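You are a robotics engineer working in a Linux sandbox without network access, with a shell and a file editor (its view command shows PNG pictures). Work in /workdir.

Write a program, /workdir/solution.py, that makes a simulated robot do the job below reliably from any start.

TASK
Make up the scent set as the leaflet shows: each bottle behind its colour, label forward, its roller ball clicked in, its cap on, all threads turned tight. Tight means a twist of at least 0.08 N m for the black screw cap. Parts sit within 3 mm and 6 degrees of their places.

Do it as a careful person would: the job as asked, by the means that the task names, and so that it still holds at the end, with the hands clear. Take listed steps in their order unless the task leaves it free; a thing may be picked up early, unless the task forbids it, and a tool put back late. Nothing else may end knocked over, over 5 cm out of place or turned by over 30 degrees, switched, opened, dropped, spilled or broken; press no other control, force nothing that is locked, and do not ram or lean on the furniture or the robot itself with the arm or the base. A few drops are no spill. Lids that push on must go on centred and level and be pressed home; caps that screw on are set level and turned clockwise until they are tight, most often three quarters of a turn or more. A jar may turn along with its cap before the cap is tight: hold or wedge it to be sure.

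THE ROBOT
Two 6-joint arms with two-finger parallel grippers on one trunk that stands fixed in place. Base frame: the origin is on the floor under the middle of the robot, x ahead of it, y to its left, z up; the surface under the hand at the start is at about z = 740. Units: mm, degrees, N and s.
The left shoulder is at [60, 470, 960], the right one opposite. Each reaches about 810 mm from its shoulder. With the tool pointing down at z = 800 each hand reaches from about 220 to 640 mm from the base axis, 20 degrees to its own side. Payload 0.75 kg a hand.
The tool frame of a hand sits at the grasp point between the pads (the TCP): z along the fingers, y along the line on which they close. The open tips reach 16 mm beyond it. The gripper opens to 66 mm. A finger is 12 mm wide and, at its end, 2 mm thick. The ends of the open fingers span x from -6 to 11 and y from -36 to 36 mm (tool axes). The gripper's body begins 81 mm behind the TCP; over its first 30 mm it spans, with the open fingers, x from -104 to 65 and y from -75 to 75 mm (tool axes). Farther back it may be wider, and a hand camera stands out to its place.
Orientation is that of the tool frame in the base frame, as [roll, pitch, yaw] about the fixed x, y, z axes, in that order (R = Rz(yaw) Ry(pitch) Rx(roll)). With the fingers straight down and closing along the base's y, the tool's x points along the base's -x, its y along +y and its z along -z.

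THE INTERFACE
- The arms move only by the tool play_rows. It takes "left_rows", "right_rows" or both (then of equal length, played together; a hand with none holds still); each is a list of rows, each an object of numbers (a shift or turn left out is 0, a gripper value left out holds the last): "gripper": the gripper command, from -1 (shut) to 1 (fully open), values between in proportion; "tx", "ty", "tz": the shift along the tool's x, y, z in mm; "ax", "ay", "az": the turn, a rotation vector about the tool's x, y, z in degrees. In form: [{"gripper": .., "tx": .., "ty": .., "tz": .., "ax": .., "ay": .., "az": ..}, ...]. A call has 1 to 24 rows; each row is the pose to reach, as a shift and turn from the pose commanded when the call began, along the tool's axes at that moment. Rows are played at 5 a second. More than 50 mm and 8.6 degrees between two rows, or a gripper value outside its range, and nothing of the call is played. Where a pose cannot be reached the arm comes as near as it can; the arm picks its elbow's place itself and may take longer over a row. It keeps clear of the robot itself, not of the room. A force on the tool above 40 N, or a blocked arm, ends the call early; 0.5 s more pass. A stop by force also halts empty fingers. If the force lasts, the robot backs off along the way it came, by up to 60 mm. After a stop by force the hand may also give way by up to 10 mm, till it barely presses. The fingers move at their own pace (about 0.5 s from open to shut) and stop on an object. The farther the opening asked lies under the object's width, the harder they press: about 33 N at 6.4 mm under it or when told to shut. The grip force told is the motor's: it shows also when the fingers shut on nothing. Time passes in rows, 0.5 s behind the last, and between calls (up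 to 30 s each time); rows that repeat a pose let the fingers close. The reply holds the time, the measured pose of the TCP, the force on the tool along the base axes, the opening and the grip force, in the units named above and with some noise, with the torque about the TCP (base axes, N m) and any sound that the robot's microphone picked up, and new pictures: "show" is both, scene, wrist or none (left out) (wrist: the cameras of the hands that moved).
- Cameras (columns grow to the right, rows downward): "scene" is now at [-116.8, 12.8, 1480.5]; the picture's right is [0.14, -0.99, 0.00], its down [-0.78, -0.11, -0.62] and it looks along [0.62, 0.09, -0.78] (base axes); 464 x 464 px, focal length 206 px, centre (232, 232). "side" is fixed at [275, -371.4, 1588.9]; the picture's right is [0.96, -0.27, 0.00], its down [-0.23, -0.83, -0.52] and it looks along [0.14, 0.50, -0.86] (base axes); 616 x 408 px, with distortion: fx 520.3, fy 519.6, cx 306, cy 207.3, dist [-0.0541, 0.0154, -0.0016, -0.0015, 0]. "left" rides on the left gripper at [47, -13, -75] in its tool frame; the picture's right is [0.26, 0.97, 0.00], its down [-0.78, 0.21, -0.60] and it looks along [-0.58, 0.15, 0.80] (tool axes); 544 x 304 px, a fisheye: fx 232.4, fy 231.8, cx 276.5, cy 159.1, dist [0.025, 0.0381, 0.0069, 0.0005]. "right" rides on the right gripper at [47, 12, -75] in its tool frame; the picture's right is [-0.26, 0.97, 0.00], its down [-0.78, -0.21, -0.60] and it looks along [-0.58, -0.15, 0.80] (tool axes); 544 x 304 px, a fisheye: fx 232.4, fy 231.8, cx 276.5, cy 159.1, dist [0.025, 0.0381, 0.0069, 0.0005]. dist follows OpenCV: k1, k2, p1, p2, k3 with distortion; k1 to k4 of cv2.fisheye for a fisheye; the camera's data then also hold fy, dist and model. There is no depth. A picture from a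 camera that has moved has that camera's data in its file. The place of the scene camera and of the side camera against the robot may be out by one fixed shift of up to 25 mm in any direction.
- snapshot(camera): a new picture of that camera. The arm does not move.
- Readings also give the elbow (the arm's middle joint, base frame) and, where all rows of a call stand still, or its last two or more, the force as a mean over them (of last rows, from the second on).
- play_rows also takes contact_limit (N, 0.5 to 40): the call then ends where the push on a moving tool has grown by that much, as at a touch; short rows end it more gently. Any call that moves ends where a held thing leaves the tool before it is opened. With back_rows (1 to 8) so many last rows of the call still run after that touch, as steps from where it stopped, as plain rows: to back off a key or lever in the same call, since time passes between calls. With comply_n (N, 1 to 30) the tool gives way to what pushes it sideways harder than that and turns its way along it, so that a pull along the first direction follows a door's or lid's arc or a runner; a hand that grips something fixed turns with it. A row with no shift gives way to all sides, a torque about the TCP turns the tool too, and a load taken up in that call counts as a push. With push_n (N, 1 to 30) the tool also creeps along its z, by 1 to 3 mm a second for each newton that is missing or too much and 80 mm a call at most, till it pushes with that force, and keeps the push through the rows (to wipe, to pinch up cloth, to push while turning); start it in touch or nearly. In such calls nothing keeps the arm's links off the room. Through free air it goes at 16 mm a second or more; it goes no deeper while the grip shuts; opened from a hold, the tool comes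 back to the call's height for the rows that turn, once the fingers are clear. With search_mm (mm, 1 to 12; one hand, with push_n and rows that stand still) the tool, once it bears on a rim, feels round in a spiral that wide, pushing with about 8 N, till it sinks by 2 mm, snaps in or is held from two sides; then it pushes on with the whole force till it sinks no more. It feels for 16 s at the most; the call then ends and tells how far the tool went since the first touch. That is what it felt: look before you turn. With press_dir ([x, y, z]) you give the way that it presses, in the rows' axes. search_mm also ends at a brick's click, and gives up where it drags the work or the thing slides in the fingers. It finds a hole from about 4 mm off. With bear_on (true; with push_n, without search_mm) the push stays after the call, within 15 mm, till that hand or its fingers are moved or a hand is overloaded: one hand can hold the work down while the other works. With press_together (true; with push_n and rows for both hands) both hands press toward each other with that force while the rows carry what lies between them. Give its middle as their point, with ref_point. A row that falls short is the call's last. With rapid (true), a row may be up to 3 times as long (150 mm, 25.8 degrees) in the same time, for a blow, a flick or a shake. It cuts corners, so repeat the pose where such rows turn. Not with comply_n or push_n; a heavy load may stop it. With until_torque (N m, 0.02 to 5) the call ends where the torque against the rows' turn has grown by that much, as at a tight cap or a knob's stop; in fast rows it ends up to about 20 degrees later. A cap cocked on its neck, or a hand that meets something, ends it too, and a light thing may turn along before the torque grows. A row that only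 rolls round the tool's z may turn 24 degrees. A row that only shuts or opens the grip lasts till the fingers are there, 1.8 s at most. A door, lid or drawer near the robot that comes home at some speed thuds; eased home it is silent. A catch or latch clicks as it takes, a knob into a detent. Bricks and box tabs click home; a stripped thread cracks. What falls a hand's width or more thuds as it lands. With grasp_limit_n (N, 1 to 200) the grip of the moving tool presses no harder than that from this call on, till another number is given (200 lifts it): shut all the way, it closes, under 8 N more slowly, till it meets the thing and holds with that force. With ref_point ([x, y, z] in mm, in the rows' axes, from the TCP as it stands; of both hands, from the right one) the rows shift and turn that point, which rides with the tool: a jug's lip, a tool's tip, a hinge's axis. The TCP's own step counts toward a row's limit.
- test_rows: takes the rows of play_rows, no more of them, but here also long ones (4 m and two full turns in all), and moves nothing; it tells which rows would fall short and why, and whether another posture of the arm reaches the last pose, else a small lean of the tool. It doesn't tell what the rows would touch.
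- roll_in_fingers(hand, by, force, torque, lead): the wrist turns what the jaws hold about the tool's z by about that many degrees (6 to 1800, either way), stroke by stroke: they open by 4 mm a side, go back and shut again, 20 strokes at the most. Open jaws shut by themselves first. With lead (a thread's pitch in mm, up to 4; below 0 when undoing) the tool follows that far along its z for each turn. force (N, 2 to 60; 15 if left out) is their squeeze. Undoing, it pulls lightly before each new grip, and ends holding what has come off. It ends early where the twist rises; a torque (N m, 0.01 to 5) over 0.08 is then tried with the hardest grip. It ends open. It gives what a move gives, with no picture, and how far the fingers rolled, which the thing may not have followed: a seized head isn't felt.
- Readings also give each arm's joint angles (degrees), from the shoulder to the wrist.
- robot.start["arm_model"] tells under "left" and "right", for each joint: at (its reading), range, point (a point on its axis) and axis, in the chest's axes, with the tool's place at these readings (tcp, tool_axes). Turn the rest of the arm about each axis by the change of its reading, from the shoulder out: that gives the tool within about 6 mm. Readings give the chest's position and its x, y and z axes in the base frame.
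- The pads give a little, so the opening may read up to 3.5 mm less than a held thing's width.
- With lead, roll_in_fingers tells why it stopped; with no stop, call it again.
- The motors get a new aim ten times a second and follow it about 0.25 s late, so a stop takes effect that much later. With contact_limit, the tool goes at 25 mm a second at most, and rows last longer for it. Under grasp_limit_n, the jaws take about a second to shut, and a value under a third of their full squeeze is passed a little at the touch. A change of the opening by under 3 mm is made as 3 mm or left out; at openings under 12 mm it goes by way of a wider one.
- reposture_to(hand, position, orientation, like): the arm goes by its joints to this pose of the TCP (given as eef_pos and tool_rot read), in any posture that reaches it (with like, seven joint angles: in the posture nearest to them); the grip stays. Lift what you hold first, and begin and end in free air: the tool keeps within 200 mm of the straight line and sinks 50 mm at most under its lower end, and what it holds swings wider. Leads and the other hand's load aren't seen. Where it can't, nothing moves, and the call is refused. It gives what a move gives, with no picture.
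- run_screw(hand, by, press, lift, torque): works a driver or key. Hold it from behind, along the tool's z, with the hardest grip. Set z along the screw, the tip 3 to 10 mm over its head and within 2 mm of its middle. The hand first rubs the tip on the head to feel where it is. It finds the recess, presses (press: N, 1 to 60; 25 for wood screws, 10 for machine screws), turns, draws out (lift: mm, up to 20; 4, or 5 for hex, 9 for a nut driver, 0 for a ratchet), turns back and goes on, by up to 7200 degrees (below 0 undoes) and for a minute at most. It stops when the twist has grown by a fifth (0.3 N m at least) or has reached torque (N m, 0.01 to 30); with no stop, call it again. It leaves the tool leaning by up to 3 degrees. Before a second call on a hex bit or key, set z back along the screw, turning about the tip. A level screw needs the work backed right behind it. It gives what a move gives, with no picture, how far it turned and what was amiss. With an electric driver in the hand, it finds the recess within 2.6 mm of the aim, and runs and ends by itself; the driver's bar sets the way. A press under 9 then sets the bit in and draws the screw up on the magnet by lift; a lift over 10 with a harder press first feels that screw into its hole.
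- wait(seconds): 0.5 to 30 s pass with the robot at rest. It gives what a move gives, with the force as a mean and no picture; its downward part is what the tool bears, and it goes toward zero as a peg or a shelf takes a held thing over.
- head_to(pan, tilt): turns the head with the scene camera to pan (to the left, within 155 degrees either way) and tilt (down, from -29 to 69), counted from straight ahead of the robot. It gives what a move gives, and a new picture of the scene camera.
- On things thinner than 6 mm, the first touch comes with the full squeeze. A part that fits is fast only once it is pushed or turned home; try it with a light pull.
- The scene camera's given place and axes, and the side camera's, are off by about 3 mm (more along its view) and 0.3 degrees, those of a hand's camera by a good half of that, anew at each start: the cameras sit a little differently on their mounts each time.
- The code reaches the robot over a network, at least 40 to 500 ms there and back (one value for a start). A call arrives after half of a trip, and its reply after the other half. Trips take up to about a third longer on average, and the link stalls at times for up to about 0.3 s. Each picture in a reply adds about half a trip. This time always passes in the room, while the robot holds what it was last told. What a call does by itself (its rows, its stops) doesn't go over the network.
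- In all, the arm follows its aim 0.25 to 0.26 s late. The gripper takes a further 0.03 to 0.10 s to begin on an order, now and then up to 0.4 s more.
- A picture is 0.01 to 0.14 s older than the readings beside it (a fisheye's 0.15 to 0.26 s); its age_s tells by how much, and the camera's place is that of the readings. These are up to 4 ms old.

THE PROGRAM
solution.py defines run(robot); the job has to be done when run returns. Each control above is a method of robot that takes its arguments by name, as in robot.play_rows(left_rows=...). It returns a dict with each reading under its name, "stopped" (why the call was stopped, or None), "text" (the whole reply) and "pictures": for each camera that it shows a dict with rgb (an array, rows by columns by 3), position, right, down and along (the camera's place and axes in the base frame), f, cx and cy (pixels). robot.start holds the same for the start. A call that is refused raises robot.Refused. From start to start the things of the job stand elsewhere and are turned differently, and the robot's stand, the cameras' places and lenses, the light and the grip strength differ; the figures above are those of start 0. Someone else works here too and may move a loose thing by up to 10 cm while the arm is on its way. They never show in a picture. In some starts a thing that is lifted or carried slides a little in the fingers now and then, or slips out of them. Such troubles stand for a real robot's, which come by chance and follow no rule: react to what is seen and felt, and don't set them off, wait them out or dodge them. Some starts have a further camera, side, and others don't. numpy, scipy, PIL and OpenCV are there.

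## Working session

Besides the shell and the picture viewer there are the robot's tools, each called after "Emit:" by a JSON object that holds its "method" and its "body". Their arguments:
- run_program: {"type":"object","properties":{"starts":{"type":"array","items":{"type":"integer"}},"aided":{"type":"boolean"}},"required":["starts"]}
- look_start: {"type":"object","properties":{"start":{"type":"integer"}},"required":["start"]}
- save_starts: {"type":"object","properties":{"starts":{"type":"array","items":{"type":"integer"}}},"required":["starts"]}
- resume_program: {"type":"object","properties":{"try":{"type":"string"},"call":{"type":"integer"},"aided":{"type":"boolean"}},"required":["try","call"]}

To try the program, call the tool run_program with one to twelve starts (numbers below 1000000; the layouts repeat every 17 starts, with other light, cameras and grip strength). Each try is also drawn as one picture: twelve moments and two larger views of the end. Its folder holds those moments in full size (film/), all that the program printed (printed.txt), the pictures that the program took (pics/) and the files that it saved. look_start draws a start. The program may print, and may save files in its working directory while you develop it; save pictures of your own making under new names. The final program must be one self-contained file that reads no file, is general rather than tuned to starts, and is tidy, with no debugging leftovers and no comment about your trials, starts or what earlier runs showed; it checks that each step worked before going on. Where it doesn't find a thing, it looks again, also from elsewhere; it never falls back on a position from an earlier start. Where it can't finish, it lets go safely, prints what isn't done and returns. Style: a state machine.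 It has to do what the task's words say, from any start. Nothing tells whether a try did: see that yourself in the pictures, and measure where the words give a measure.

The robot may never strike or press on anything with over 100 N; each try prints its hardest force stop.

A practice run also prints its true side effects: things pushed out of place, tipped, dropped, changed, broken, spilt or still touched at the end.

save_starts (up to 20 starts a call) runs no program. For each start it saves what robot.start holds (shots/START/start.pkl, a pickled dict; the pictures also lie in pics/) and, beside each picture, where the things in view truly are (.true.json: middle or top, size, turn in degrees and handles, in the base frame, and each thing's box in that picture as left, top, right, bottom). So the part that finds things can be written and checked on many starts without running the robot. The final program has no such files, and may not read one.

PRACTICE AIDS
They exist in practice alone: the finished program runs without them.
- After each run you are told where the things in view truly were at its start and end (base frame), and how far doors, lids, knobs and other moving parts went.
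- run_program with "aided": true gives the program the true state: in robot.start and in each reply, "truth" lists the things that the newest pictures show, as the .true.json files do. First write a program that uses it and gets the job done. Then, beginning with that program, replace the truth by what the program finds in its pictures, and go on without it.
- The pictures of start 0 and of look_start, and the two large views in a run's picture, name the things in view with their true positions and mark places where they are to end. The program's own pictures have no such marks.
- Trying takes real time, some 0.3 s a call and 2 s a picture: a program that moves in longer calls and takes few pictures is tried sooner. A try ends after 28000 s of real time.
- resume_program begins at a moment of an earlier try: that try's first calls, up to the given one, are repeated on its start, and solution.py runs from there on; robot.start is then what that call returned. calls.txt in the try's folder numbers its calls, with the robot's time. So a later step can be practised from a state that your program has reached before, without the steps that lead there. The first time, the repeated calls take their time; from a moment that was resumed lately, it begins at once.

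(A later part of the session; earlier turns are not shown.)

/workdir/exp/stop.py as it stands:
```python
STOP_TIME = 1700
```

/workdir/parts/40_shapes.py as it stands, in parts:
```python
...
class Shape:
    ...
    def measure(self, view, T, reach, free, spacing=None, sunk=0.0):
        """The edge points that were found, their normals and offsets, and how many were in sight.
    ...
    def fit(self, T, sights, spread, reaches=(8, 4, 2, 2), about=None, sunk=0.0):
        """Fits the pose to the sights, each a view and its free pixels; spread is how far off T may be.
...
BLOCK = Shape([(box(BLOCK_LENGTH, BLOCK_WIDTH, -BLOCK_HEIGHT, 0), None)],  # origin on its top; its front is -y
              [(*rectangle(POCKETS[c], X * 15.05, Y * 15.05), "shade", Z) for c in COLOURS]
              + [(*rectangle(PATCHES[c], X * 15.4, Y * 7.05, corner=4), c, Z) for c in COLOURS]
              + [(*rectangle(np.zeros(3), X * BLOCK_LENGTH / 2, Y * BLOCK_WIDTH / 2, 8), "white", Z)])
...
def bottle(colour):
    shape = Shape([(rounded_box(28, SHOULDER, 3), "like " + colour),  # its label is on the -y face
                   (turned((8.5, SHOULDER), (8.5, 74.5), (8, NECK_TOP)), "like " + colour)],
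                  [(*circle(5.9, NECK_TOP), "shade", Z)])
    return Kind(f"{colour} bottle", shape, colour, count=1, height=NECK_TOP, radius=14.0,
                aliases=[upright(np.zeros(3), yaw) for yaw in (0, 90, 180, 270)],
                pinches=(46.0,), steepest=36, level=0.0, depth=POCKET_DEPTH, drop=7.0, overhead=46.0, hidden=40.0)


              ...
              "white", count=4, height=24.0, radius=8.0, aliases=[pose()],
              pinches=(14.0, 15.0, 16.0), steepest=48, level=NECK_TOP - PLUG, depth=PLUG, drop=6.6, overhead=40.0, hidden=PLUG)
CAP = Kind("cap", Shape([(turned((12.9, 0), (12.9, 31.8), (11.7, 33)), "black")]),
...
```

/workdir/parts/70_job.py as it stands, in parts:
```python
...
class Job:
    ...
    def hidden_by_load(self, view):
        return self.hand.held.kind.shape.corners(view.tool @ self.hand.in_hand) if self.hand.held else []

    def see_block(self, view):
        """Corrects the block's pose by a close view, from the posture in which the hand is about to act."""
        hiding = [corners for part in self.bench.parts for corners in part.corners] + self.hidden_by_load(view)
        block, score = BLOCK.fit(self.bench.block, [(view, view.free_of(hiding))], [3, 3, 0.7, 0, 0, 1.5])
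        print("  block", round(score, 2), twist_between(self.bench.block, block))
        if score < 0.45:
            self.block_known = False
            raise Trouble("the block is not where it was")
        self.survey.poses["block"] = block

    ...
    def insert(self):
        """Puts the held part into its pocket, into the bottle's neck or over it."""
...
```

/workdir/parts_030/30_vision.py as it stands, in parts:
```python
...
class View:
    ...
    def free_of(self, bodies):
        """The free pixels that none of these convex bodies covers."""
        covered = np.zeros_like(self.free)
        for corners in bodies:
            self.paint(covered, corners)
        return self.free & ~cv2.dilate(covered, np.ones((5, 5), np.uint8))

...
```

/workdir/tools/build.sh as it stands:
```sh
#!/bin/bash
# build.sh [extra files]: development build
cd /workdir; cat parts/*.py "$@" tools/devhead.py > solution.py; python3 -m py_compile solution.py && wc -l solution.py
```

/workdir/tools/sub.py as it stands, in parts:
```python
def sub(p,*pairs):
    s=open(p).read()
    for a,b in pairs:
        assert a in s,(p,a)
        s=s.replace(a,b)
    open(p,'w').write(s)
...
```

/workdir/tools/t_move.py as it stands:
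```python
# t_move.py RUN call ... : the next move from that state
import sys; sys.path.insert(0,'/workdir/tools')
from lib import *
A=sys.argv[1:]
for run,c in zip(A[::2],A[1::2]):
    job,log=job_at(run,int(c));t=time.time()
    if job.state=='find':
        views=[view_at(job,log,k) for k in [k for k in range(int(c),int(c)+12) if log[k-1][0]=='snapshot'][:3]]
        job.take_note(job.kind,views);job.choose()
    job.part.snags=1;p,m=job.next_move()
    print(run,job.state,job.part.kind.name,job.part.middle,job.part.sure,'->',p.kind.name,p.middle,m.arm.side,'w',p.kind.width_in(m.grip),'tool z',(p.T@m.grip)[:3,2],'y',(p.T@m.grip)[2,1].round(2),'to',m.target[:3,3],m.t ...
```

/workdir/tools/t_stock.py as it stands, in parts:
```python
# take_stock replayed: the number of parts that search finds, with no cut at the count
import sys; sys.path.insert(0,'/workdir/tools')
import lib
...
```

View /workdir/v/a.png

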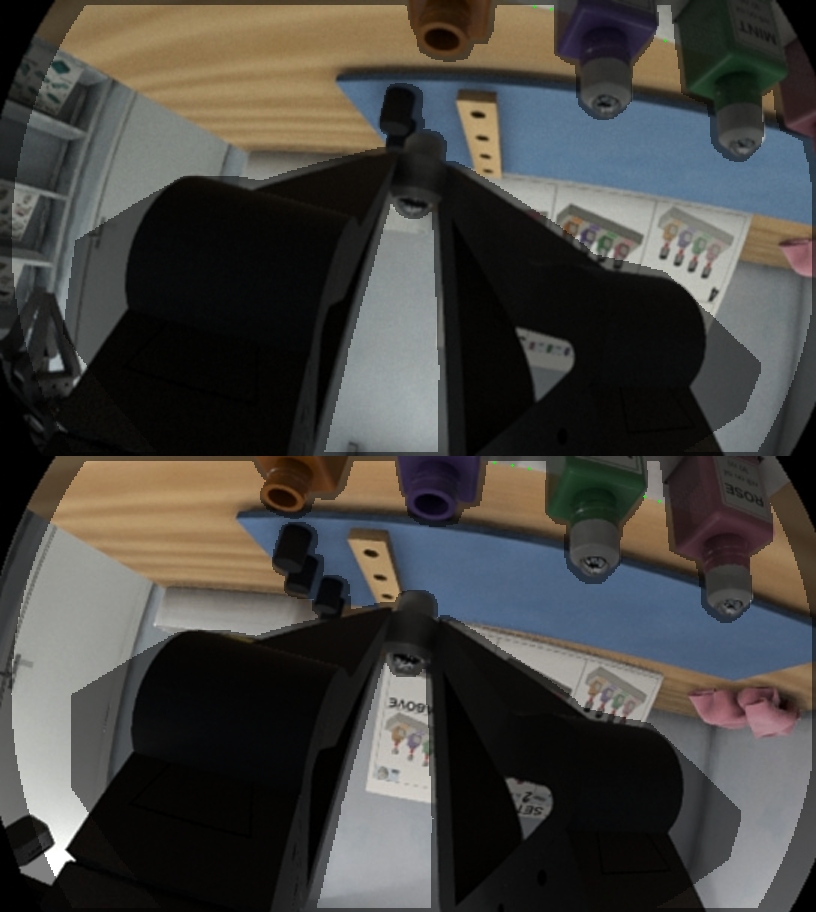

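```bash
cd /workdir; cat > /tmp/p.py <<'EOF'
import sys; sys.path.insert(0,'/workdir/tools')
from sub import *
sub('/workdir/parts/40_shapes.py',('steepest=48','steepest=36'))
sub('/workdir/parts/70_job.py',('''        hiding = [corners for part in self.bench.parts for corners in part.corners] + self.hidden_by_load(view)
        block, score = BLOCK.fit(self.bench.block, [(view, view.free_of(hiding))], [3, 3, 0.7, 0, 0, 1.5])
''','''        free = view.free_of([corners for part in self.bench.parts for corners in part.corners] + self.hidden_by_load(view))
        if BLOCK.measure(view, self.bench.block, 2, free)[3] < 25:
            return
        block, score = BLOCK.fit(self.bench.block, [(view, free)], [3, 3, 0.7, 0, 0, 1.5])
'''),('''from the posture in which the hand is about to act."""''','''from the posture in which the hand is about to act, if it is in sight."""'''))
EOF
python3 /tmp/p.py; for d in runs/031_start21[145]; do grep -E "dipped|took " $d/out.txt | sed 's/  */ /g' | awk '/took/{if(n>2)print b; b=$0;n=0} /dipped/{n++;b=b"\n"$0} END{if(n>2)print b}'; done | cut -c1-100
```

```text
[228] took roller ball right 14.4 [-5.42 -0.05 26.09] [-4.69 -0. 25.79]
[236] dipped [-1.18 0.33 -0.2 ] [0. 0. 0.] 12.2 25
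[239] dipped [-0.17 0.18 0.18] [ 0.66 -0.13 0. ] 12.3 25
[243] dipped [ 1.19 -0.37 -0.15] [ 1.06 -0.68 0. ] 10.5 24
[246] dipped [ 0.37 -0.33 0.14] [ 0.07 -1.24 0. ] 11.9 24
[255] dipped [ 1.03 1.22 -6.58] [0.6 0.78 0. ] 6.4 24
[393] took roller ball right 14.4 [11.13 -0.05 22.81] [11.4 0. 22.37]
[402] dipped [-0.91 -0.78 -1.04] [0. 0. 0.] 12.5 51
[407] dipped [-1.1 3.7 0.32] [-0.66 0.61 0. ] 13.7 51
[411] dipped [-1.29 0.52 -0.24] [ 0.02 -0.3 0. ] 13.8 51
[415] dipped [ 0.01 0.26 -0.06] [ 0.74 -0.65 0. ] 14.4 51
[426] dipped [ 0.18 -1.62 -0.03] [ 0.61 -1.31 0. ] 13.8 50
[430] dipped [ 0.51 -0.65 -4.85] [ 1.36 -0.25 0. ] 7.9 49
[294] took pink bottle left 26.9 [-0.15 -0.23 59.97] [ 1. 0. 59.]
[303] dipped [ 1.51 -1.29 0.61] [0. 0. 0.] 14.0 1
[308] dipped [ 0.8 -1.15 0.09] [-0.6 0.43 0. ] 12.9 1
[314] dipped [-0.85 2.39 -6.33] [-0.88 1.08 0. ] 4.3 1
[303] took roller ball left 14.3 [12.11 0.06 22.1 ] [11.4 0. 22.37]
[313] dipped [-0.79 0.63 -1.95] [0. 0. 0.] 10.4 50
[316] dipped [-0.02 -1.43 -0.55] [-0.7 -0.7 0. ] 13.7 50
[320] dipped [-1.58 -1.54 0.44] [-1.39 -0.44 0. ] 13.2 49
[323] dipped [-1.35 -0.62 -0.45] [-0.57 0.29 0. ] 15.0 50
[331] dipped [-0.13 1.48 -4.1 ] [-0.05 1.06 0. ] 8.2 48
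```

```bash
cd /workdir; tools/build.sh exp/stop.py; python3 tools/t_move.py 031_start213 313 031_start212 357 2>&1 | sed 's/  */ /g' | cut -c1-250 | tail; cat tools/summ.py | head -30; df -h /workdir | tail -1
```

```text
2333 solution.py
031_start213 recover roller ball [465. -45.96 760.04] True -> roller ball [465. -45.96 760.04] right w 16.0 tool z [ 0.15 0.27 -0.95] y 0.0 to [445.59 -30.84 759.98] [0. 1. 0.] 5.9s
031_start212 fetch roller ball [433.13 -43.34 760.61] True -> roller ball [433.13 -43.34 760.61] left w 16.0 tool z [-0. -0.67 -0.74] y -0.0 to [472.11 -38.72 751.88] [0. 0. 1.] 1.0s
import sys,glob,re,collections
for f in sorted(glob.glob(f'/workdir/runs/{sys.argv[1]}*/out.txt')):
    L=open(f).read().split('\n');last=[l for l in L if '==' in l][-1]
    ev=collections.OrderedDict()
    for l in L:
        m=re.match(r'\[(\d+)\] (Trouble in .*|The .*|Not done.*|HEARD (?!snap).*|REFUSED.*)',l)
        if m: ev.setdefault(re.sub(r'Trouble in |stopped in row \d+ \(\w+ hand\): |the |; .*','',m[2])[:60],[]).append(m[1])
        if 'Error' in l: ev[l[:100]]=['']
    print(f.split('/')[-2],last)
    for k,v in ev.items(): print('    ',k,','.join(v[:4])+('..x%d'%len(v) if len(v)>4 else ''))
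/dev/vda        252G  3.8G   78G   5% /
```

Emit:
{"method": "run_program", "body": {"starts": [217,218,219,220,221,222,223,224,225,226,231], "aided": true}}

```text
start 217: the program ran to its end; ended at 1053 s after 570 calls; force stops 0; side effects: none; picture: runs/032_start217/film.png
truly, at the start (base frame, mm): marble tester block middle [455.0, -31.0, 769.0], turned 1.0 degrees; pink scent bottle middle [402.0, 323.0, 790.0], turned -93.0 degrees; green scent bottle middle [497.0, 255.0, 790.0], turned -81.0 degrees; purple scent bottle middle [407.0, 248.0, 790.0], turned -77.0 degrees; orange scent bottle middle [491.0, 330.0, 790.0], turned -90.0 degrees; roller ball middle [411.0, -107.0, 768.0], turned -86.0 degrees; black screw cap middle [407.0, -173.0, 769.0], turned -86.0 degrees; roller ball middle [455.0, -104.0, 768.0], turned -86.0 degrees; black screw cap middle [463.0, -189.0, 765.0], turned 172.0 degrees; roller ball middle [499.0, -101.0, 768.0], turned -86.0 degrees; black screw cap middle [507.0, -166.0, 769.0], turned -86.0 degrees; roller ball middle [543.0, -98.0, 768.0], turned -86.0 degrees; black screw cap middle [557.0, -174.0, 769.0], turned -86.0 degrees; blue work board middle [464.0, 77.0, 752.0], turned -86.0 degrees; scent set leaflet middle [689.0, 101.0, 873.0], turned -82.0 degrees
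truly, at the end (base frame, mm): marble tester block middle [266.0, -25.0, 757.0], turned 83.0 degrees; pink scent bottle middle [247.0, -106.0, 787.0], turned 81.0 degrees; green scent bottle middle [254.0, -51.0, 787.0], turned 80.0 degrees; purple scent bottle middle [260.0, 3.0, 787.0], turned 80.0 degrees; orange scent bottle middle [267.0, 58.0, 787.0], turned 80.0 degrees; roller ball middle [247.0, -106.0, 829.0], turned -6.0 degrees; black screw cap middle [254.0, -51.0, 829.0], turned 120.0 degrees; roller ball middle [254.0, -51.0, 829.0], turned 174.0 degrees; black screw cap middle [247.0, -106.0, 829.0], turned 146.0 degrees; roller ball middle [260.0, 3.0, 829.0], turned -126.0 degrees; black screw cap middle [260.0, 3.0, 829.0], turned 144.0 degrees; roller ball middle [267.0, 58.0, 829.0], turned -21.0 degrees; black screw cap middle [267.0, 58.0, 829.0], turned 143.0 degrees; towel middle [612.0, 525.0, 766.0], its own corners [[625.0, 433.0, 743.0], [674.0, 524.0, 743.0], [657.0, 641.0, 743.0], [565.0, 443.0, 773.0]], 20% lying open; yellow t-shirt middle [718.0, -371.0, 778.0], its own corners (two of the hem, then the upper outer ends) [[800.0, -357.0, 745.0], [730.0, -374.0, 745.0], [667.0, -272.0, 745.0], [781.0, -441.0, 745.0]], the middle of its top edge [632.0, -353.0, 747.0], 20% lying open

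start 218: the program ran to its end; ended at 1763 s after 828 calls; force stops 1, the hardest at 40 N; side effects: none; picture: runs/032_start218/film.png
truly, at the start (base frame, mm): marble tester block middle [396.0, 85.0, 769.0], turned -130.0 degrees; pink scent bottle middle [418.0, 311.0, 790.0], turned -93.0 degrees; green scent bottle middle [519.0, 241.0, 790.0], turned -85.0 degrees; purple scent bottle middle [417.0, 236.0, 790.0], turned 41.0 degrees; orange scent bottle middle [504.0, 322.0, 790.0], turned -158.0 degrees; roller ball middle [394.0, -83.0, 761.0], turned 141.0 degrees; black screw cap middle [396.0, -178.0, 769.0], turned -90.0 degrees; roller ball middle [450.0, -113.0, 768.0], turned -90.0 degrees; black screw cap middle [446.0, -190.0, 769.0], turned -90.0 degrees; roller ball middle [494.0, -114.0, 768.0], turned -90.0 degrees; black screw cap middle [496.0, -179.0, 769.0], turned -90.0 degrees; roller ball middle [538.0, -114.0, 768.0], turned -90.0 degrees; black screw cap middle [546.0, -191.0, 769.0], turned -90.0 degrees; blue work board middle [473.0, 66.0, 752.0], turned -90.0 degrees; scent set leaflet middle [698.0, 42.0, 873.0], turned -95.0 degrees
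truly, at the end (base frame, mm): marble tester block middle [276.0, -19.0, 757.0], turned -88.0 degrees; pink scent bottle middle [282.0, 64.0, 787.0], turned -91.0 degrees; green scent bottle middle [284.0, 9.0, 787.0], turned -90.0 degrees; purple scent bottle middle [285.0, -46.0, 787.0], turned -90.0 degrees; orange scent bottle middle [287.0, -101.0, 787.0], turned -87.0 degrees; roller ball middle [282.0, 64.0, 829.0], turned -123.0 degrees; black screw cap middle [282.0, 64.0, 829.0], turned -169.0 degrees; roller ball middle [284.0, 9.0, 829.0], turned 43.0 degrees; black screw cap middle [284.0, 9.0, 829.0], turned 164.0 degrees; roller ball middle [285.0, -46.0, 829.0], turned 178.0 degrees; black screw cap middle [285.0, -46.0, 829.0], turned 127.0 degrees; roller ball middle [287.0, -101.0, 829.0], turned 151.0 degrees; black screw cap middle [287.0, -108.0, 843.0], turned 179.0 degrees; towel middle [654.0, 502.0, 766.0], its own corners [[660.0, 409.0, 743.0], [716.0, 496.0, 743.0], [708.0, 614.0, 743.0], [601.0, 424.0, 773.0]], 20% lying open; blue work board middle [472.0, 66.0, 752.0], turned -90.0 degrees; yellow t-shirt middle [691.0, -400.0, 778.0], its own corners (two of the hem, then the upper outer ends) [[774.0, -392.0, 745.0], [703.0, -404.0, 745.0], [648.0, -297.0, 745.0], [749.0, -474.0, 745.0]], the middle of its top edge [607.0, -375.0, 747.0], 20% lying open

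start 219: the program ran to its end; ended at 1007 s after 575 calls; force stops 0; side effects: none; picture: runs/032_start219/film.png
truly, at the start (base frame, mm): marble tester block middle [365.0, 122.0, 768.0], turned -59.0 degrees; pink scent bottle middle [394.0, 374.0, 790.0], turned -91.0 degrees; green scent bottle middle [492.0, 310.0, 790.0], turned -79.0 degrees; purple scent bottle middle [402.0, 299.0, 790.0], turned -75.0 degrees; orange scent bottle middle [483.0, 384.0, 790.0], turned -88.0 degrees; roller ball middle [421.0, -56.0, 768.0], turned -84.0 degrees; black screw cap middle [419.0, -121.0, 769.0], turned -84.0 degrees; roller ball middle [465.0, -51.0, 768.0], turned -84.0 degrees; black screw cap middle [470.0, -128.0, 769.0], turned -84.0 degrees; roller ball middle [509.0, -46.0, 768.0], turned -84.0 degrees; black screw cap middle [519.0, -110.0, 769.0], turned -84.0 degrees; roller ball middle [552.0, -41.0, 768.0], turned -84.0 degrees; black screw cap middle [586.0, -134.0, 765.0], turned -105.0 degrees; blue work board middle [467.0, 131.0, 752.0], turned -84.0 degrees; scent set leaflet middle [686.0, 182.0, 873.0], turned -85.0 degrees
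truly, at the end (base frame, mm): marble tester block middle [263.0, -24.0, 757.0], turned -87.0 degrees; pink scent bottle middle [268.0, 59.0, 787.0], turned -90.0 degrees; green scent bottle middle [270.0, 4.0, 787.0], turned -90.0 degrees; purple scent bottle middle [273.0, -51.0, 787.0], turned -90.0 degrees; orange scent bottle middle [276.0, -106.0, 787.0], turned -90.0 degrees; roller ball middle [268.0, 59.0, 829.0], turned 6.0 degrees; black screw cap middle [270.0, 4.0, 829.0], turned -171.0 degrees; roller ball middle [270.0, 4.0, 829.0], turned 19.0 degrees; black screw cap middle [273.0, -51.0, 829.0], turned 172.0 degrees; roller ball middle [273.0, -51.0, 829.0], turned 64.0 degrees; black screw cap middle [276.0, -106.0, 829.0], turned 127.0 degrees; roller ball middle [276.0, -106.0, 829.0], turned 152.0 degrees; black screw cap middle [268.0, 59.0, 829.0], turned 106.0 degrees; towel middle [596.0, 584.0, 766.0], its own corners [[612.0, 493.0, 743.0], [658.0, 586.0, 743.0], [636.0, 702.0, 743.0], [552.0, 501.0, 773.0]], 20% lying open; blue work board middle [466.0, 130.0, 752.0], turned -84.0 degrees

start 220: the program ran to its end; ended at 1065 s after 571 calls; force stops 0; side effects: none; picture: runs/032_start220/film.png
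truly, at the start (base frame, mm): marble tester block middle [432.0, 160.0, 769.0], turned -121.0 degrees; pink scent bottle middle [468.0, 393.0, 790.0], turned -98.0 degrees; green scent bottle middle [561.0, 304.0, 790.0], turned 115.0 degrees; purple scent bottle middle [467.0, 318.0, 790.0], turned -82.0 degrees; orange scent bottle middle [558.0, 391.0, 790.0], turned -95.0 degrees; roller ball middle [438.0, -37.0, 768.0], turned -91.0 degrees; black screw cap middle [427.0, -102.0, 769.0], turned -91.0 degrees; roller ball middle [482.0, -38.0, 768.0], turned -91.0 degrees; black screw cap middle [477.0, -115.0, 769.0], turned -91.0 degrees; roller ball middle [526.0, -39.0, 768.0], turned -91.0 degrees; black screw cap middle [527.0, -104.0, 769.0], turned -91.0 degrees; roller ball middle [570.0, -40.0, 768.0], turned -91.0 degrees; black screw cap middle [577.0, -117.0, 769.0], turned -91.0 degrees; blue work board middle [508.0, 142.0, 752.0], turned -91.0 degrees
truly, at the end (base frame, mm): marble tester block middle [268.0, -21.0, 757.0], turned -90.0 degrees; pink scent bottle middle [277.0, 61.0, 787.0], turned -92.0 degrees; green scent bottle middle [277.0, 6.0, 787.0], turned -91.0 degrees; purple scent bottle middle [278.0, -49.0, 787.0], turned -92.0 degrees; orange scent bottle middle [278.0, -104.0, 787.0], turned -92.0 degrees; roller ball middle [277.0, 61.0, 829.0], turned -3.0 degrees; black screw cap middle [277.0, 61.0, 829.0], turned 144.0 degrees; roller ball middle [277.0, 6.0, 829.0], turned 12.0 degrees; black screw cap middle [277.0, 6.0, 829.0], turned 132.0 degrees; roller ball middle [278.0, -49.0, 829.0], turned 42.0 degrees; black screw cap middle [278.0, -49.0, 829.0], turned 117.0 degrees; roller ball middle [278.0, -104.0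, 829.0], turned 145.0 degrees; black screw cap middle [278.0, -104.0, 829.0], turned 159.0 degrees; blue work board middle [507.0, 141.0, 752.0], turned -91.0 degrees

start 221: the program ran to its end; ended at 1661 s after 729 calls; force stops 0; side effects: none; picture: runs/032_start221/film.png
truly, at the start (base frame, mm): marble tester block middle [440.0, 108.0, 769.0], turned 13.0 degrees; pink scent bottle middle [420.0, 325.0, 790.0], turned -96.0 degrees; green scent bottle middle [500.0, 266.0, 790.0], turned 153.0 degrees; purple scent bottle middle [405.0, 269.0, 790.0], turned 75.0 degrees; orange scent bottle middle [510.0, 327.0, 790.0], turned -93.0 degrees; roller ball middle [408.0, -105.0, 768.0], turned -89.0 degrees; black screw cap middle [401.0, -171.0, 769.0], turned -89.0 degrees; roller ball middle [452.0, -104.0, 768.0], turned -89.0 degrees; black screw cap middle [451.0, -181.0, 769.0], turned -89.0 degrees; roller ball middle [496.0, -103.0, 768.0], turned -89.0 degrees; black screw cap middle [501.0, -168.0, 769.0], turned -89.0 degrees; roller ball middle [540.0, -102.0, 768.0], turned -89.0 degrees; black screw cap middle [551.0, -179.0, 769.0], turned -89.0 degrees; blue work board middle [470.0, 76.0, 752.0], turned -89.0 degrees; scent set leaflet middle [707.0, 86.0, 873.0], turned -83.0 degrees
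truly, at the end (base frame, mm): marble tester block middle [274.0, -20.0, 757.0], turned 88.0 degrees; pink scent bottle middle [262.0, -103.0, 788.0], turned 88.0 degrees; green scent bottle middle [263.0, -48.0, 787.0], turned 85.0 degrees; purple scent bottle middle [266.0, 7.0, 787.0], turned 85.0 degrees; orange scent bottle middle [268.0, 62.0, 787.0], turned 85.0 degrees; roller ball middle [262.0, -103.0, 829.0], turned -16.0 degrees; black screw cap middle [268.0, 62.0, 829.0], turned -162.0 degrees; roller ball middle [263.0, -48.0, 829.0], turned 177.0 degrees; black screw cap middle [266.0, 7.0, 829.0], turned 12.0 degrees; roller ball middle [266.0, 7.0, 829.0], turned -93.0 degrees; black screw cap middle [262.0, -103.0, 829.0], turned 165.0 degrees; roller ball middle [268.0, 62.0, 829.0], turned -19.0 degrees; black screw cap middle [263.0, -48.0, 829.0], turned -19.0 degrees; towel middle [640.0, 516.0, 766.0], its own corners [[648.0, 423.0, 743.0], [702.0, 512.0, 743.0], [690.0, 630.0, 743.0], [589.0, 437.0, 773.0]], 20% lying open; yellow t-shirt middle [702.0, -384.0, 778.0], its own corners (two of the hem, then the upper outer ends) [[784.0, -374.0, 745.0], [713.0, -387.0, 745.0], [656.0, -283.0, 745.0], [761.0, -457.0, 745.0]], the middle of its top edge [617.0, -362.0, 747.0], 20% lying open

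start 222: the program ran to its end; ended at 908 s after 549 calls; force stops 0; side effects: none; picture: runs/032_start222/film.png
truly, at the start (base frame, mm): marble tester block middle [476.0, 85.0, 769.0], turned 153.0 degrees; pink scent bottle middle [474.0, 265.0, 790.0], turned -101.0 degrees; green scent bottle middle [558.0, 184.0, 790.0], turned -89.0 degrees; purple scent bottle middle [468.0, 190.0, 790.0], turned -85.0 degrees; orange scent bottle middle [564.0, 259.0, 790.0], turned -98.0 degrees; roller ball middle [421.0, -162.0, 768.0], turned -94.0 degrees; black screw cap middle [407.0, -226.0, 769.0], turned -94.0 degrees; roller ball middle [465.0, -165.0, 768.0], turned -94.0 degrees; black screw cap middle [456.0, -242.0, 769.0], turned -94.0 degrees; roller ball middle [509.0, -169.0, 768.0], turned -94.0 degrees; black screw cap middle [507.0, -234.0, 769.0], turned -94.0 degrees; roller ball middle [553.0, -172.0, 768.0], turned -94.0 degrees; black screw cap middle [556.0, -249.0, 769.0], turned -94.0 degrees; blue work board middle [500.0, 13.0, 752.0], turned -94.0 degrees; scent set leaflet middle [714.0, -73.0, 873.0], turned -95.0 degrees; yellow t-shirt middle [686.0, -468.0, 778.0], its own corners (two of the hem, then the upper outer ends) [[769.0, -465.0, 745.0], [697.0, -472.0, 745.0], [650.0, -362.0, 745.0], [739.0, -546.0, 745.0]], the middle of its top edge [604.0, -437.0, 747.0], 20% lying open
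truly, at the end (base frame, mm): marble tester block middle [263.0, -23.0, 757.0], turned 93.0 degrees; pink scent bottle middle [258.0, -106.0, 787.0], turned 90.0 degrees; green scent bottle middle [255.0, -51.0, 787.0], turned 90.0 degrees; purple scent bottle middle [252.0, 4.0, 787.0], turned 90.0 degrees; orange scent bottle middle [250.0, 59.0, 787.0], turned 90.0 degrees; roller ball middle [258.0, -106.0, 829.0], turned -43.0 degrees; black screw cap middle [258.0, -106.0, 829.0], turned 176.0 degrees; roller ball middle [255.0, -51.0, 829.0], turned 176.0 degrees; black screw cap middle [255.0, -51.0, 829.0], turned -168.0 degrees; roller ball middle [252.0, 4.0, 829.0], turned -93.0 degrees; black screw cap middle [252.0, 4.0, 829.0], turned 178.0 degrees; roller ball middle [250.0, 59.0, 829.0], turned -5.0 degrees; black screw cap middle [250.0, 59.0, 829.0], turned 161.0 degrees; yellow t-shirt middle [686.0, -468.0, 778.0], its own corners (two of the hem, then the upper outer ends) [[769.0, -465.0, 745.0], [697.0, -472.0, 745.0], [650.0, -362.0, 745.0], [739.0, -546.0, 745.0]], the middle of its top edge [604.0, -437.0, 747.0], 20% lying open; white washing tub middle [691.0, -458.0, 775.0], turned 86.0 degrees; towel middle [712.0, 434.0, 766.0], its own corners [[710.0, 341.0, 743.0], [773.0, 424.0, 743.0], [772.0, 542.0, 743.0], [653.0, 361.0, 773.0]], 20% lying open

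start 223: the program ran to its end; ended at 1072 s after 516 calls; force stops 0; side effects: none; picture: runs/032_start223/film.png
truly, at the start (base frame, mm): marble tester block middle [500.0, 104.0, 769.0], turned -15.0 degrees; pink scent bottle middle [490.0, 292.0, 790.0], turned -96.0 degrees; green scent bottle middle [582.0, 219.0, 790.0], turned -84.0 degrees; purple scent bottle middle [493.0, 230.0, 790.0], turned -119.0 degrees; orange scent bottle middle [580.0, 294.0, 790.0], turned -93.0 degrees; roller ball middle [478.0, -138.0, 768.0], turned -89.0 degrees; black screw cap middle [470.0, -204.0, 769.0], turned -89.0 degrees; roller ball middle [522.0, -138.0, 768.0], turned -89.0 degrees; black screw cap middle [520.0, -215.0, 769.0], turned -89.0 degrees; roller ball middle [566.0, -137.0, 768.0], turned -89.0 degrees; black screw cap middle [570.0, -202.0, 769.0], turned -89.0 degrees; roller ball middle [610.0, -136.0, 768.0], turned -89.0 degrees; black screw cap middle [620.0, -213.0, 769.0], turned -89.0 degrees; blue work board middle [540.0, 43.0, 752.0], turned -89.0 degrees
truly, at the end (base frame, mm): marble tester block middle [275.0, -22.0, 757.0], turned -86.0 degrees; pink scent bottle middle [278.0, 61.0, 787.0], turned -88.0 degrees; green scent bottle middle [282.0, 6.0, 787.0], turned -88.0 degrees; purple scent bottle middle [286.0, -49.0, 788.0], turned -88.0 degrees; orange scent bottle middle [290.0, -104.0, 787.0], turned -88.0 degrees; roller ball middle [278.0, 61.0, 829.0], turned 19.0 degrees; black screw cap middle [278.0, 61.0, 829.0], turned 139.0 degrees; roller ball middle [282.0, 6.0, 829.0], turned 34.0 degrees; black screw cap middle [282.0, 6.0, 829.0], turned 168.0 degrees; roller ball middle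 [286.0, -49.0, 829.0], turned 168.0 degrees; black screw cap middle [286.0, -49.0, 829.0], turned 139.0 degrees; roller ball middle [290.0, -104.0, 829.0], turned 135.0 degrees; black screw cap middle [290.0, -104.0, 829.0], turned 167.0 degrees; towel middle [711.0, 482.0, 766.0], its own corners [[719.0, 390.0, 743.0], [773.0, 478.0, 743.0], [762.0, 596.0, 743.0], [660.0, 404.0, 773.0]], 20% lying open

start 224: the program ran to its end; ended at 930 s after 539 calls; force stops 0; side effects: none; picture: runs/032_start224/film.png
truly, at the start (base frame, mm): marble tester block middle [453.0, 154.0, 769.0], turned -143.0 degrees; pink scent bottle middle [426.0, 368.0, 790.0], turned 53.0 degrees; green scent bottle middle [522.0, 305.0, 790.0], turned 70.0 degrees; purple scent bottle middle [444.0, 307.0, 790.0], turned -79.0 degrees; orange scent bottle middle [532.0, 385.0, 790.0], turned -92.0 degrees; roller ball middle [434.0, -48.0, 768.0], turned -88.0 degrees; black screw cap middle [427.0, -114.0, 769.0], turned -88.0 degrees; roller ball middle [478.0, -47.0, 768.0], turned -88.0 degrees; black screw cap middle [477.0, -124.0, 769.0], turned -88.0 degrees; roller ball middle [522.0, -46.0, 768.0], turned -88.0 degrees; black screw cap middle [526.0, -111.0, 769.0], turned -88.0 degrees; roller ball middle [566.0, -45.0, 768.0], turned -88.0 degrees; black screw cap middle [577.0, -121.0, 769.0], turned -88.0 degrees; blue work board middle [494.0, 133.0, 752.0], turned -88.0 degrees
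truly, at the end (base frame, mm): marble tester block middle [263.0, -23.0, 757.0], turned -93.0 degrees; pink scent bottle middle [276.0, 58.0, 787.0], turned -95.0 degrees; green scent bottle middle [273.0, 4.0, 787.0], turned -94.0 degrees; purple scent bottle middle [271.0, -51.0, 787.0], turned -95.0 degrees; orange scent bottle middle [268.0, -106.0, 787.0], turned -95.0 degrees; roller ball middle [276.0, 58.0, 829.0], turned -2.0 degrees; black screw cap middle [276.0, 58.0, 829.0], turned 131.0 degrees; roller ball middle [273.0, 4.0, 829.0], turned 15.0 degrees; black screw cap middle [273.0, 4.0, 829.0], turned 166.0 degrees; roller ball middle [271.0, -51.0, 829.0], turned 43.0 degrees; black screw cap middle [271.0, -51.0, 829.0], turned 120.0 degrees; roller ball middle [268.0, -106.0, 829.0], turned 148.0 degrees; black screw cap middle [268.0, -106.0, 829.0], turned 162.0 degrees; towel middle [661.0, 575.0, 766.0], its own corners [[669.0, 482.0, 743.0], [723.0, 571.0, 743.0], [710.0, 689.0, 743.0], [610.0, 495.0, 773.0]], 20% lying open; blue work board middle [494.0, 133.0, 752.0], turned -88.0 degrees

start 225: the program ran to its end; ended at 1094 s after 605 calls; force stops 0; side effects: none; picture: runs/032_start225/film.png
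truly, at the start (base frame, mm): marble tester block middle [399.0, 129.0, 769.0], turned 166.0 degrees; pink scent bottle middle [400.0, 340.0, 790.0], turned -92.0 degrees; green scent bottle middle [497.0, 274.0, 790.0], turned -80.0 degrees; purple scent bottle middle [396.0, 247.0, 790.0], turned 171.0 degrees; orange scent bottle middle [490.0, 348.0, 790.0], turned -89.0 degrees; roller ball middle [419.0, -90.0, 768.0], turned -85.0 degrees; black screw cap middle [407.0, -158.0, 765.0], turned 68.0 degrees; roller ball middle [463.0, -86.0, 768.0], turned -85.0 degrees; black screw cap middle [472.0, -178.0, 766.0], turned 131.0 degrees; roller ball middle [507.0, -82.0, 768.0], turned -85.0 degrees; black screw cap middle [516.0, -146.0, 769.0], turned -85.0 degrees; roller ball middle [550.0, -78.0, 768.0], turned -85.0 degrees; black screw cap middle [567.0, -154.0, 769.0], turned -85.0 degrees; blue work board middle [468.0, 95.0, 752.0], turned -85.0 degrees
truly, at the end (base frame, mm): marble tester block middle [261.0, -20.0, 757.0], turned -97.0 degrees; pink scent bottle middle [280.0, 60.0, 787.0], turned -100.0 degrees; green scent bottle middle [273.0, 6.0, 787.0], turned -100.0 degrees; purple scent bottle middle [266.0, -49.0, 787.0], turned -100.0 degrees; orange scent bottle middle [259.0, -103.0, 787.0], turned -100.0 degrees; roller ball middle [280.0, 60.0, 829.0], turned 9.0 degrees; black screw cap middle [280.0, 60.0, 829.0], turned 100.0 degrees; roller ball middle [273.0, 6.0, 829.0], turned 41.0 degrees; black screw cap middle [273.0, 6.0, 829.0], turned 100.0 degrees; roller ball middle [266.0, -49.0, 829.0], turned 157.0 degrees; black screw cap middle [266.0, -49.0, 829.0], turned 127.0 degrees; roller ball middle [259.0,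 -103.0, 829.0], turned 137.0 degrees; black screw cap middle [259.0, -103.0, 829.0], turned 174.0 degrees; towel middle [607.0, 546.0, 766.0], its own corners [[621.0, 454.0, 743.0], [669.0, 547.0, 743.0], [649.0, 663.0, 743.0], [561.0, 464.0, 773.0]], 20% lying open

start 226: the program ran to its end; ended at 969 s after 554 calls; force stops 0; side effects: none; picture: runs/032_start226/film.png
truly, at the start (base frame, mm): marble tester block middle [419.0, 76.0, 770.0], turned -112.0 degrees; pink scent bottle middle [433.0, 325.0, 790.0], turned -95.0 degrees; green scent bottle middle [516.0, 249.0, 790.0], turned 27.0 degrees; purple scent bottle middle [436.0, 250.0, 790.0], turned -79.0 degrees; orange scent bottle middle [517.0, 347.0, 790.0], turned -115.0 degrees; roller ball middle [428.0, -106.0, 768.0], turned -88.0 degrees; black screw cap middle [422.0, -171.0, 769.0], turned -88.0 degrees; roller ball middle [472.0, -104.0, 768.0], turned -88.0 degrees; black screw cap middle [472.0, -181.0, 769.0], turned -88.0 degrees; roller ball middle [516.0, -102.0, 768.0], turned -88.0 degrees; black screw cap middle [522.0, -167.0, 769.0], turned -88.0 degrees; roller ball middle [560.0, -101.0, 768.0], turned -88.0 degrees; black screw cap middle [572.0, -177.0, 769.0], turned -88.0 degrees; blue work board middle [487.0, 77.0, 752.0], turned -88.0 degrees; scent set leaflet middle [725.0, 93.0, 873.0], turned -95.0 degrees
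truly, at the end (base frame, mm): marble tester block middle [265.0, -22.0, 757.0], turned -90.0 degrees; pink scent bottle middle [274.0, 60.0, 787.0], turned -90.0 degrees; green scent bottle middle [274.0, 5.0, 787.0], turned -93.0 degrees; purple scent bottle middle [274.0, -50.0, 787.0], turned -93.0 degrees; orange scent bottle middle [273.0, -105.0, 787.0], turned -92.0 degrees; roller ball middle [274.0, 60.0, 829.0], turned 17.0 degrees; black screw cap middle [274.0, 60.0, 829.0], turned 153.0 degrees; roller ball middle [274.0, 5.0, 829.0], turned 68.0 degrees; black screw cap middle [274.0, 5.0, 829.0], turned 164.0 degrees; roller ball middle [274.0, -50.0, 829.0], turned 163.0 degrees; black screw cap middle [274.0, -50.0, 829.0], turned 120.0 degrees; roller ball middle [273.0, -105.0, 829.0], turned 162.0 degrees; black screw cap middle [273.0, -105.0, 829.0], turned -18.0 degrees; towel middle [650.0, 519.0, 766.0], its own corners [[659.0, 427.0, 743.0], [712.0, 516.0, 743.0], [698.0, 634.0, 743.0], [600.0, 440.0, 773.0]], 20% lying open

start 231: the program ran to its end; ended at 1130 s after 642 calls; force stops 0; side effects: none; picture: runs/032_start231/film.png
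truly, at the start (base frame, mm): marble tester block middle [469.0, 46.0, 769.0], turned -163.0 degrees; pink scent bottle middle [471.0, 305.0, 790.0], turned -100.0 degrees; green scent bottle middle [538.0, 225.0, 790.0], turned -162.0 degrees; purple scent bottle middle [467.0, 230.0, 790.0], turned -84.0 degrees; orange scent bottle middle [544.0, 319.0, 790.0], turned -75.0 degrees; roller ball middle [425.0, -123.0, 768.0], turned -93.0 degrees; black screw cap middle [412.0, -187.0, 769.0], turned -93.0 degrees; roller ball middle [469.0, -126.0, 768.0], turned -93.0 degrees; black screw cap middle [462.0, -202.0, 769.0], turned -93.0 degrees; roller ball middle [513.0, -128.0, 768.0], turned -93.0 degrees; black screw cap middle [520.0, -205.0, 765.0], turned -153.0 degrees; roller ball middle [557.0, -131.0, 768.0], turned -93.0 degrees; black screw cap middle [561.0, -208.0, 769.0], turned -93.0 degrees; blue work board middle [502.0, 53.0, 752.0], turned -93.0 degrees; scent set leaflet middle [722.0, 33.0, 873.0], turned -94.0 degrees
truly, at the end (base frame, mm): marble tester block middle [268.0, -17.0, 757.0], turned -93.0 degrees; pink scent bottle middle [281.0, 65.0, 787.0], turned -95.0 degrees; green scent bottle middle [277.0, 10.0, 787.0], turned -93.0 degrees; purple scent bottle middle [275.0, -45.0, 787.0], turned -95.0 degrees; orange scent bottle middle [273.0, -100.0, 787.0], turned -96.0 degrees; roller ball middle [281.0, 65.0, 829.0], turned -173.0 degrees; black screw cap middle [277.0, 10.0, 829.0], turned -172.0 degrees; roller ball middle [277.0, 10.0, 829.0], turned 56.0 degrees; black screw cap middle [275.0, -45.0, 829.0], turned 129.0 degrees; roller ball middle [275.0, -45.0, 829.0], turned 169.0 degrees; black screw cap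 middle [281.0, 65.0, 829.0], turned 118.0 degrees; roller ball middle [273.0, -100.0, 829.0], turned 152.0 degrees; black screw cap middle [273.0, -100.0, 829.0], turned -9.0 degrees; yellow t-shirt middle [695.0, -425.0, 778.0], its own corners (two of the hem, then the upper outer ends) [[778.0, -421.0, 745.0], [706.0, -429.0, 745.0], [657.0, -320.0, 745.0], [749.0, -502.0, 745.0]], the middle of its top edge [612.0, -395.0, 747.0], 20% lying open; white washing tub middle [700.0, -415.0, 775.0], turned 87.0 degrees; towel middle [706.0, 478.0, 766.0], its own corners [[707.0, 385.0, 743.0], [768.0, 469.0, 743.0], [765.0, 587.0, 743.0], [649.0, 403.0, 773.0]], 20% lying open
```

```bash
cd /workdir && python3 tools/summ.py 032 | cut -c1-220 | head -60; wc -l parts/*.py; ls tools exp
```

```text
032_start217 [569] == finish orange t=1048 real 2293 cpu 30
032_start218 [765] == find orange t=1581 real 2982 cpu 88
     The cap is not where it was. 457,541
     find: left arm fell short: force on tool passed its limit at 620
     find: no cap is to be seen 693,764,828
032_start219 [574] == finish orange t=1002 real 2152 cpu 34
032_start220 [570] == finish orange t=1060 real 2297 cpu 31
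032_start221 [728] == finish orange t=1655 real 3261 cpu 70
     The cap is not where it was. 289,524
     insert: cap does not go into its place 390,397
032_start222 [548] == finish orange t=904 real 1948 cpu 34
     click_roller: roller ball has not clicked in 212
     The cap is not where it was. 363
032_start223 [515] == finish orange t=1066 real 2281 cpu 34
     The cap is not where it was. 341
032_start224 [538] == finish orange t=925 real 1978 cpu 40
     The cap is not where it was. 361
032_start225 [604] == finish orange t=1089 real 2379 cpu 45
     The cap is not where it was. 43
     insert: orange bottle does not go into its place 258
032_start226 [553] == finish orange t=964 real 2041 cpu 32
032_start231 [641] == finish orange t=1124 real 2453 cpu 36
   113 parts/10_geometry.py
   267 parts/20_arm.py
   221 parts/30_vision.py
   203 parts/40_shapes.py
   133 parts/50_survey.py
   274 parts/55_parts.py
   294 parts/60_plan.py
   265 parts/65_hand.py
   506 parts/70_job.py
  2276 total
exp:
base.py
body.py
common.py
drop.py
e1.py
e10.py
e2.py
e3.py
e4.py
e5.py
e6.py
e7.py
e8.py
e9.py
resume.py
stop.py

tools:
blk0.py
build.sh
cal1.py
cal2.py
cal3.py
cal4.py
cal5.py
calls.py
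carve.py
carve2.py
col.py
devhead.py
dimfit.py
dips.py
dips2.py
drift.py
fate.py
fingfit.py
jl.py
kin.py
lib.py
mk_dips.py
mk_held.py
mk_label.py
mk_stack.py
mont.py
o.sh
p_dips.py
pics.py
resume.py
sags.py
showlog.py
sub.py
summ.py
t_bias.py
t_bias2.py
t_body.py
t_body2.py
t_body3.py
t_dips.py
t_find.py
t_held.py
t_ik.py
t_ins.py
t_label.py
t_label2.py
t_mask.py
t_move.py
t_plan.py
t_roller.py
t_search.py
t_slide.py
t_steps.py
t_stock.py
t_survey.py
top.py
v_explain.py
vis0.py
```

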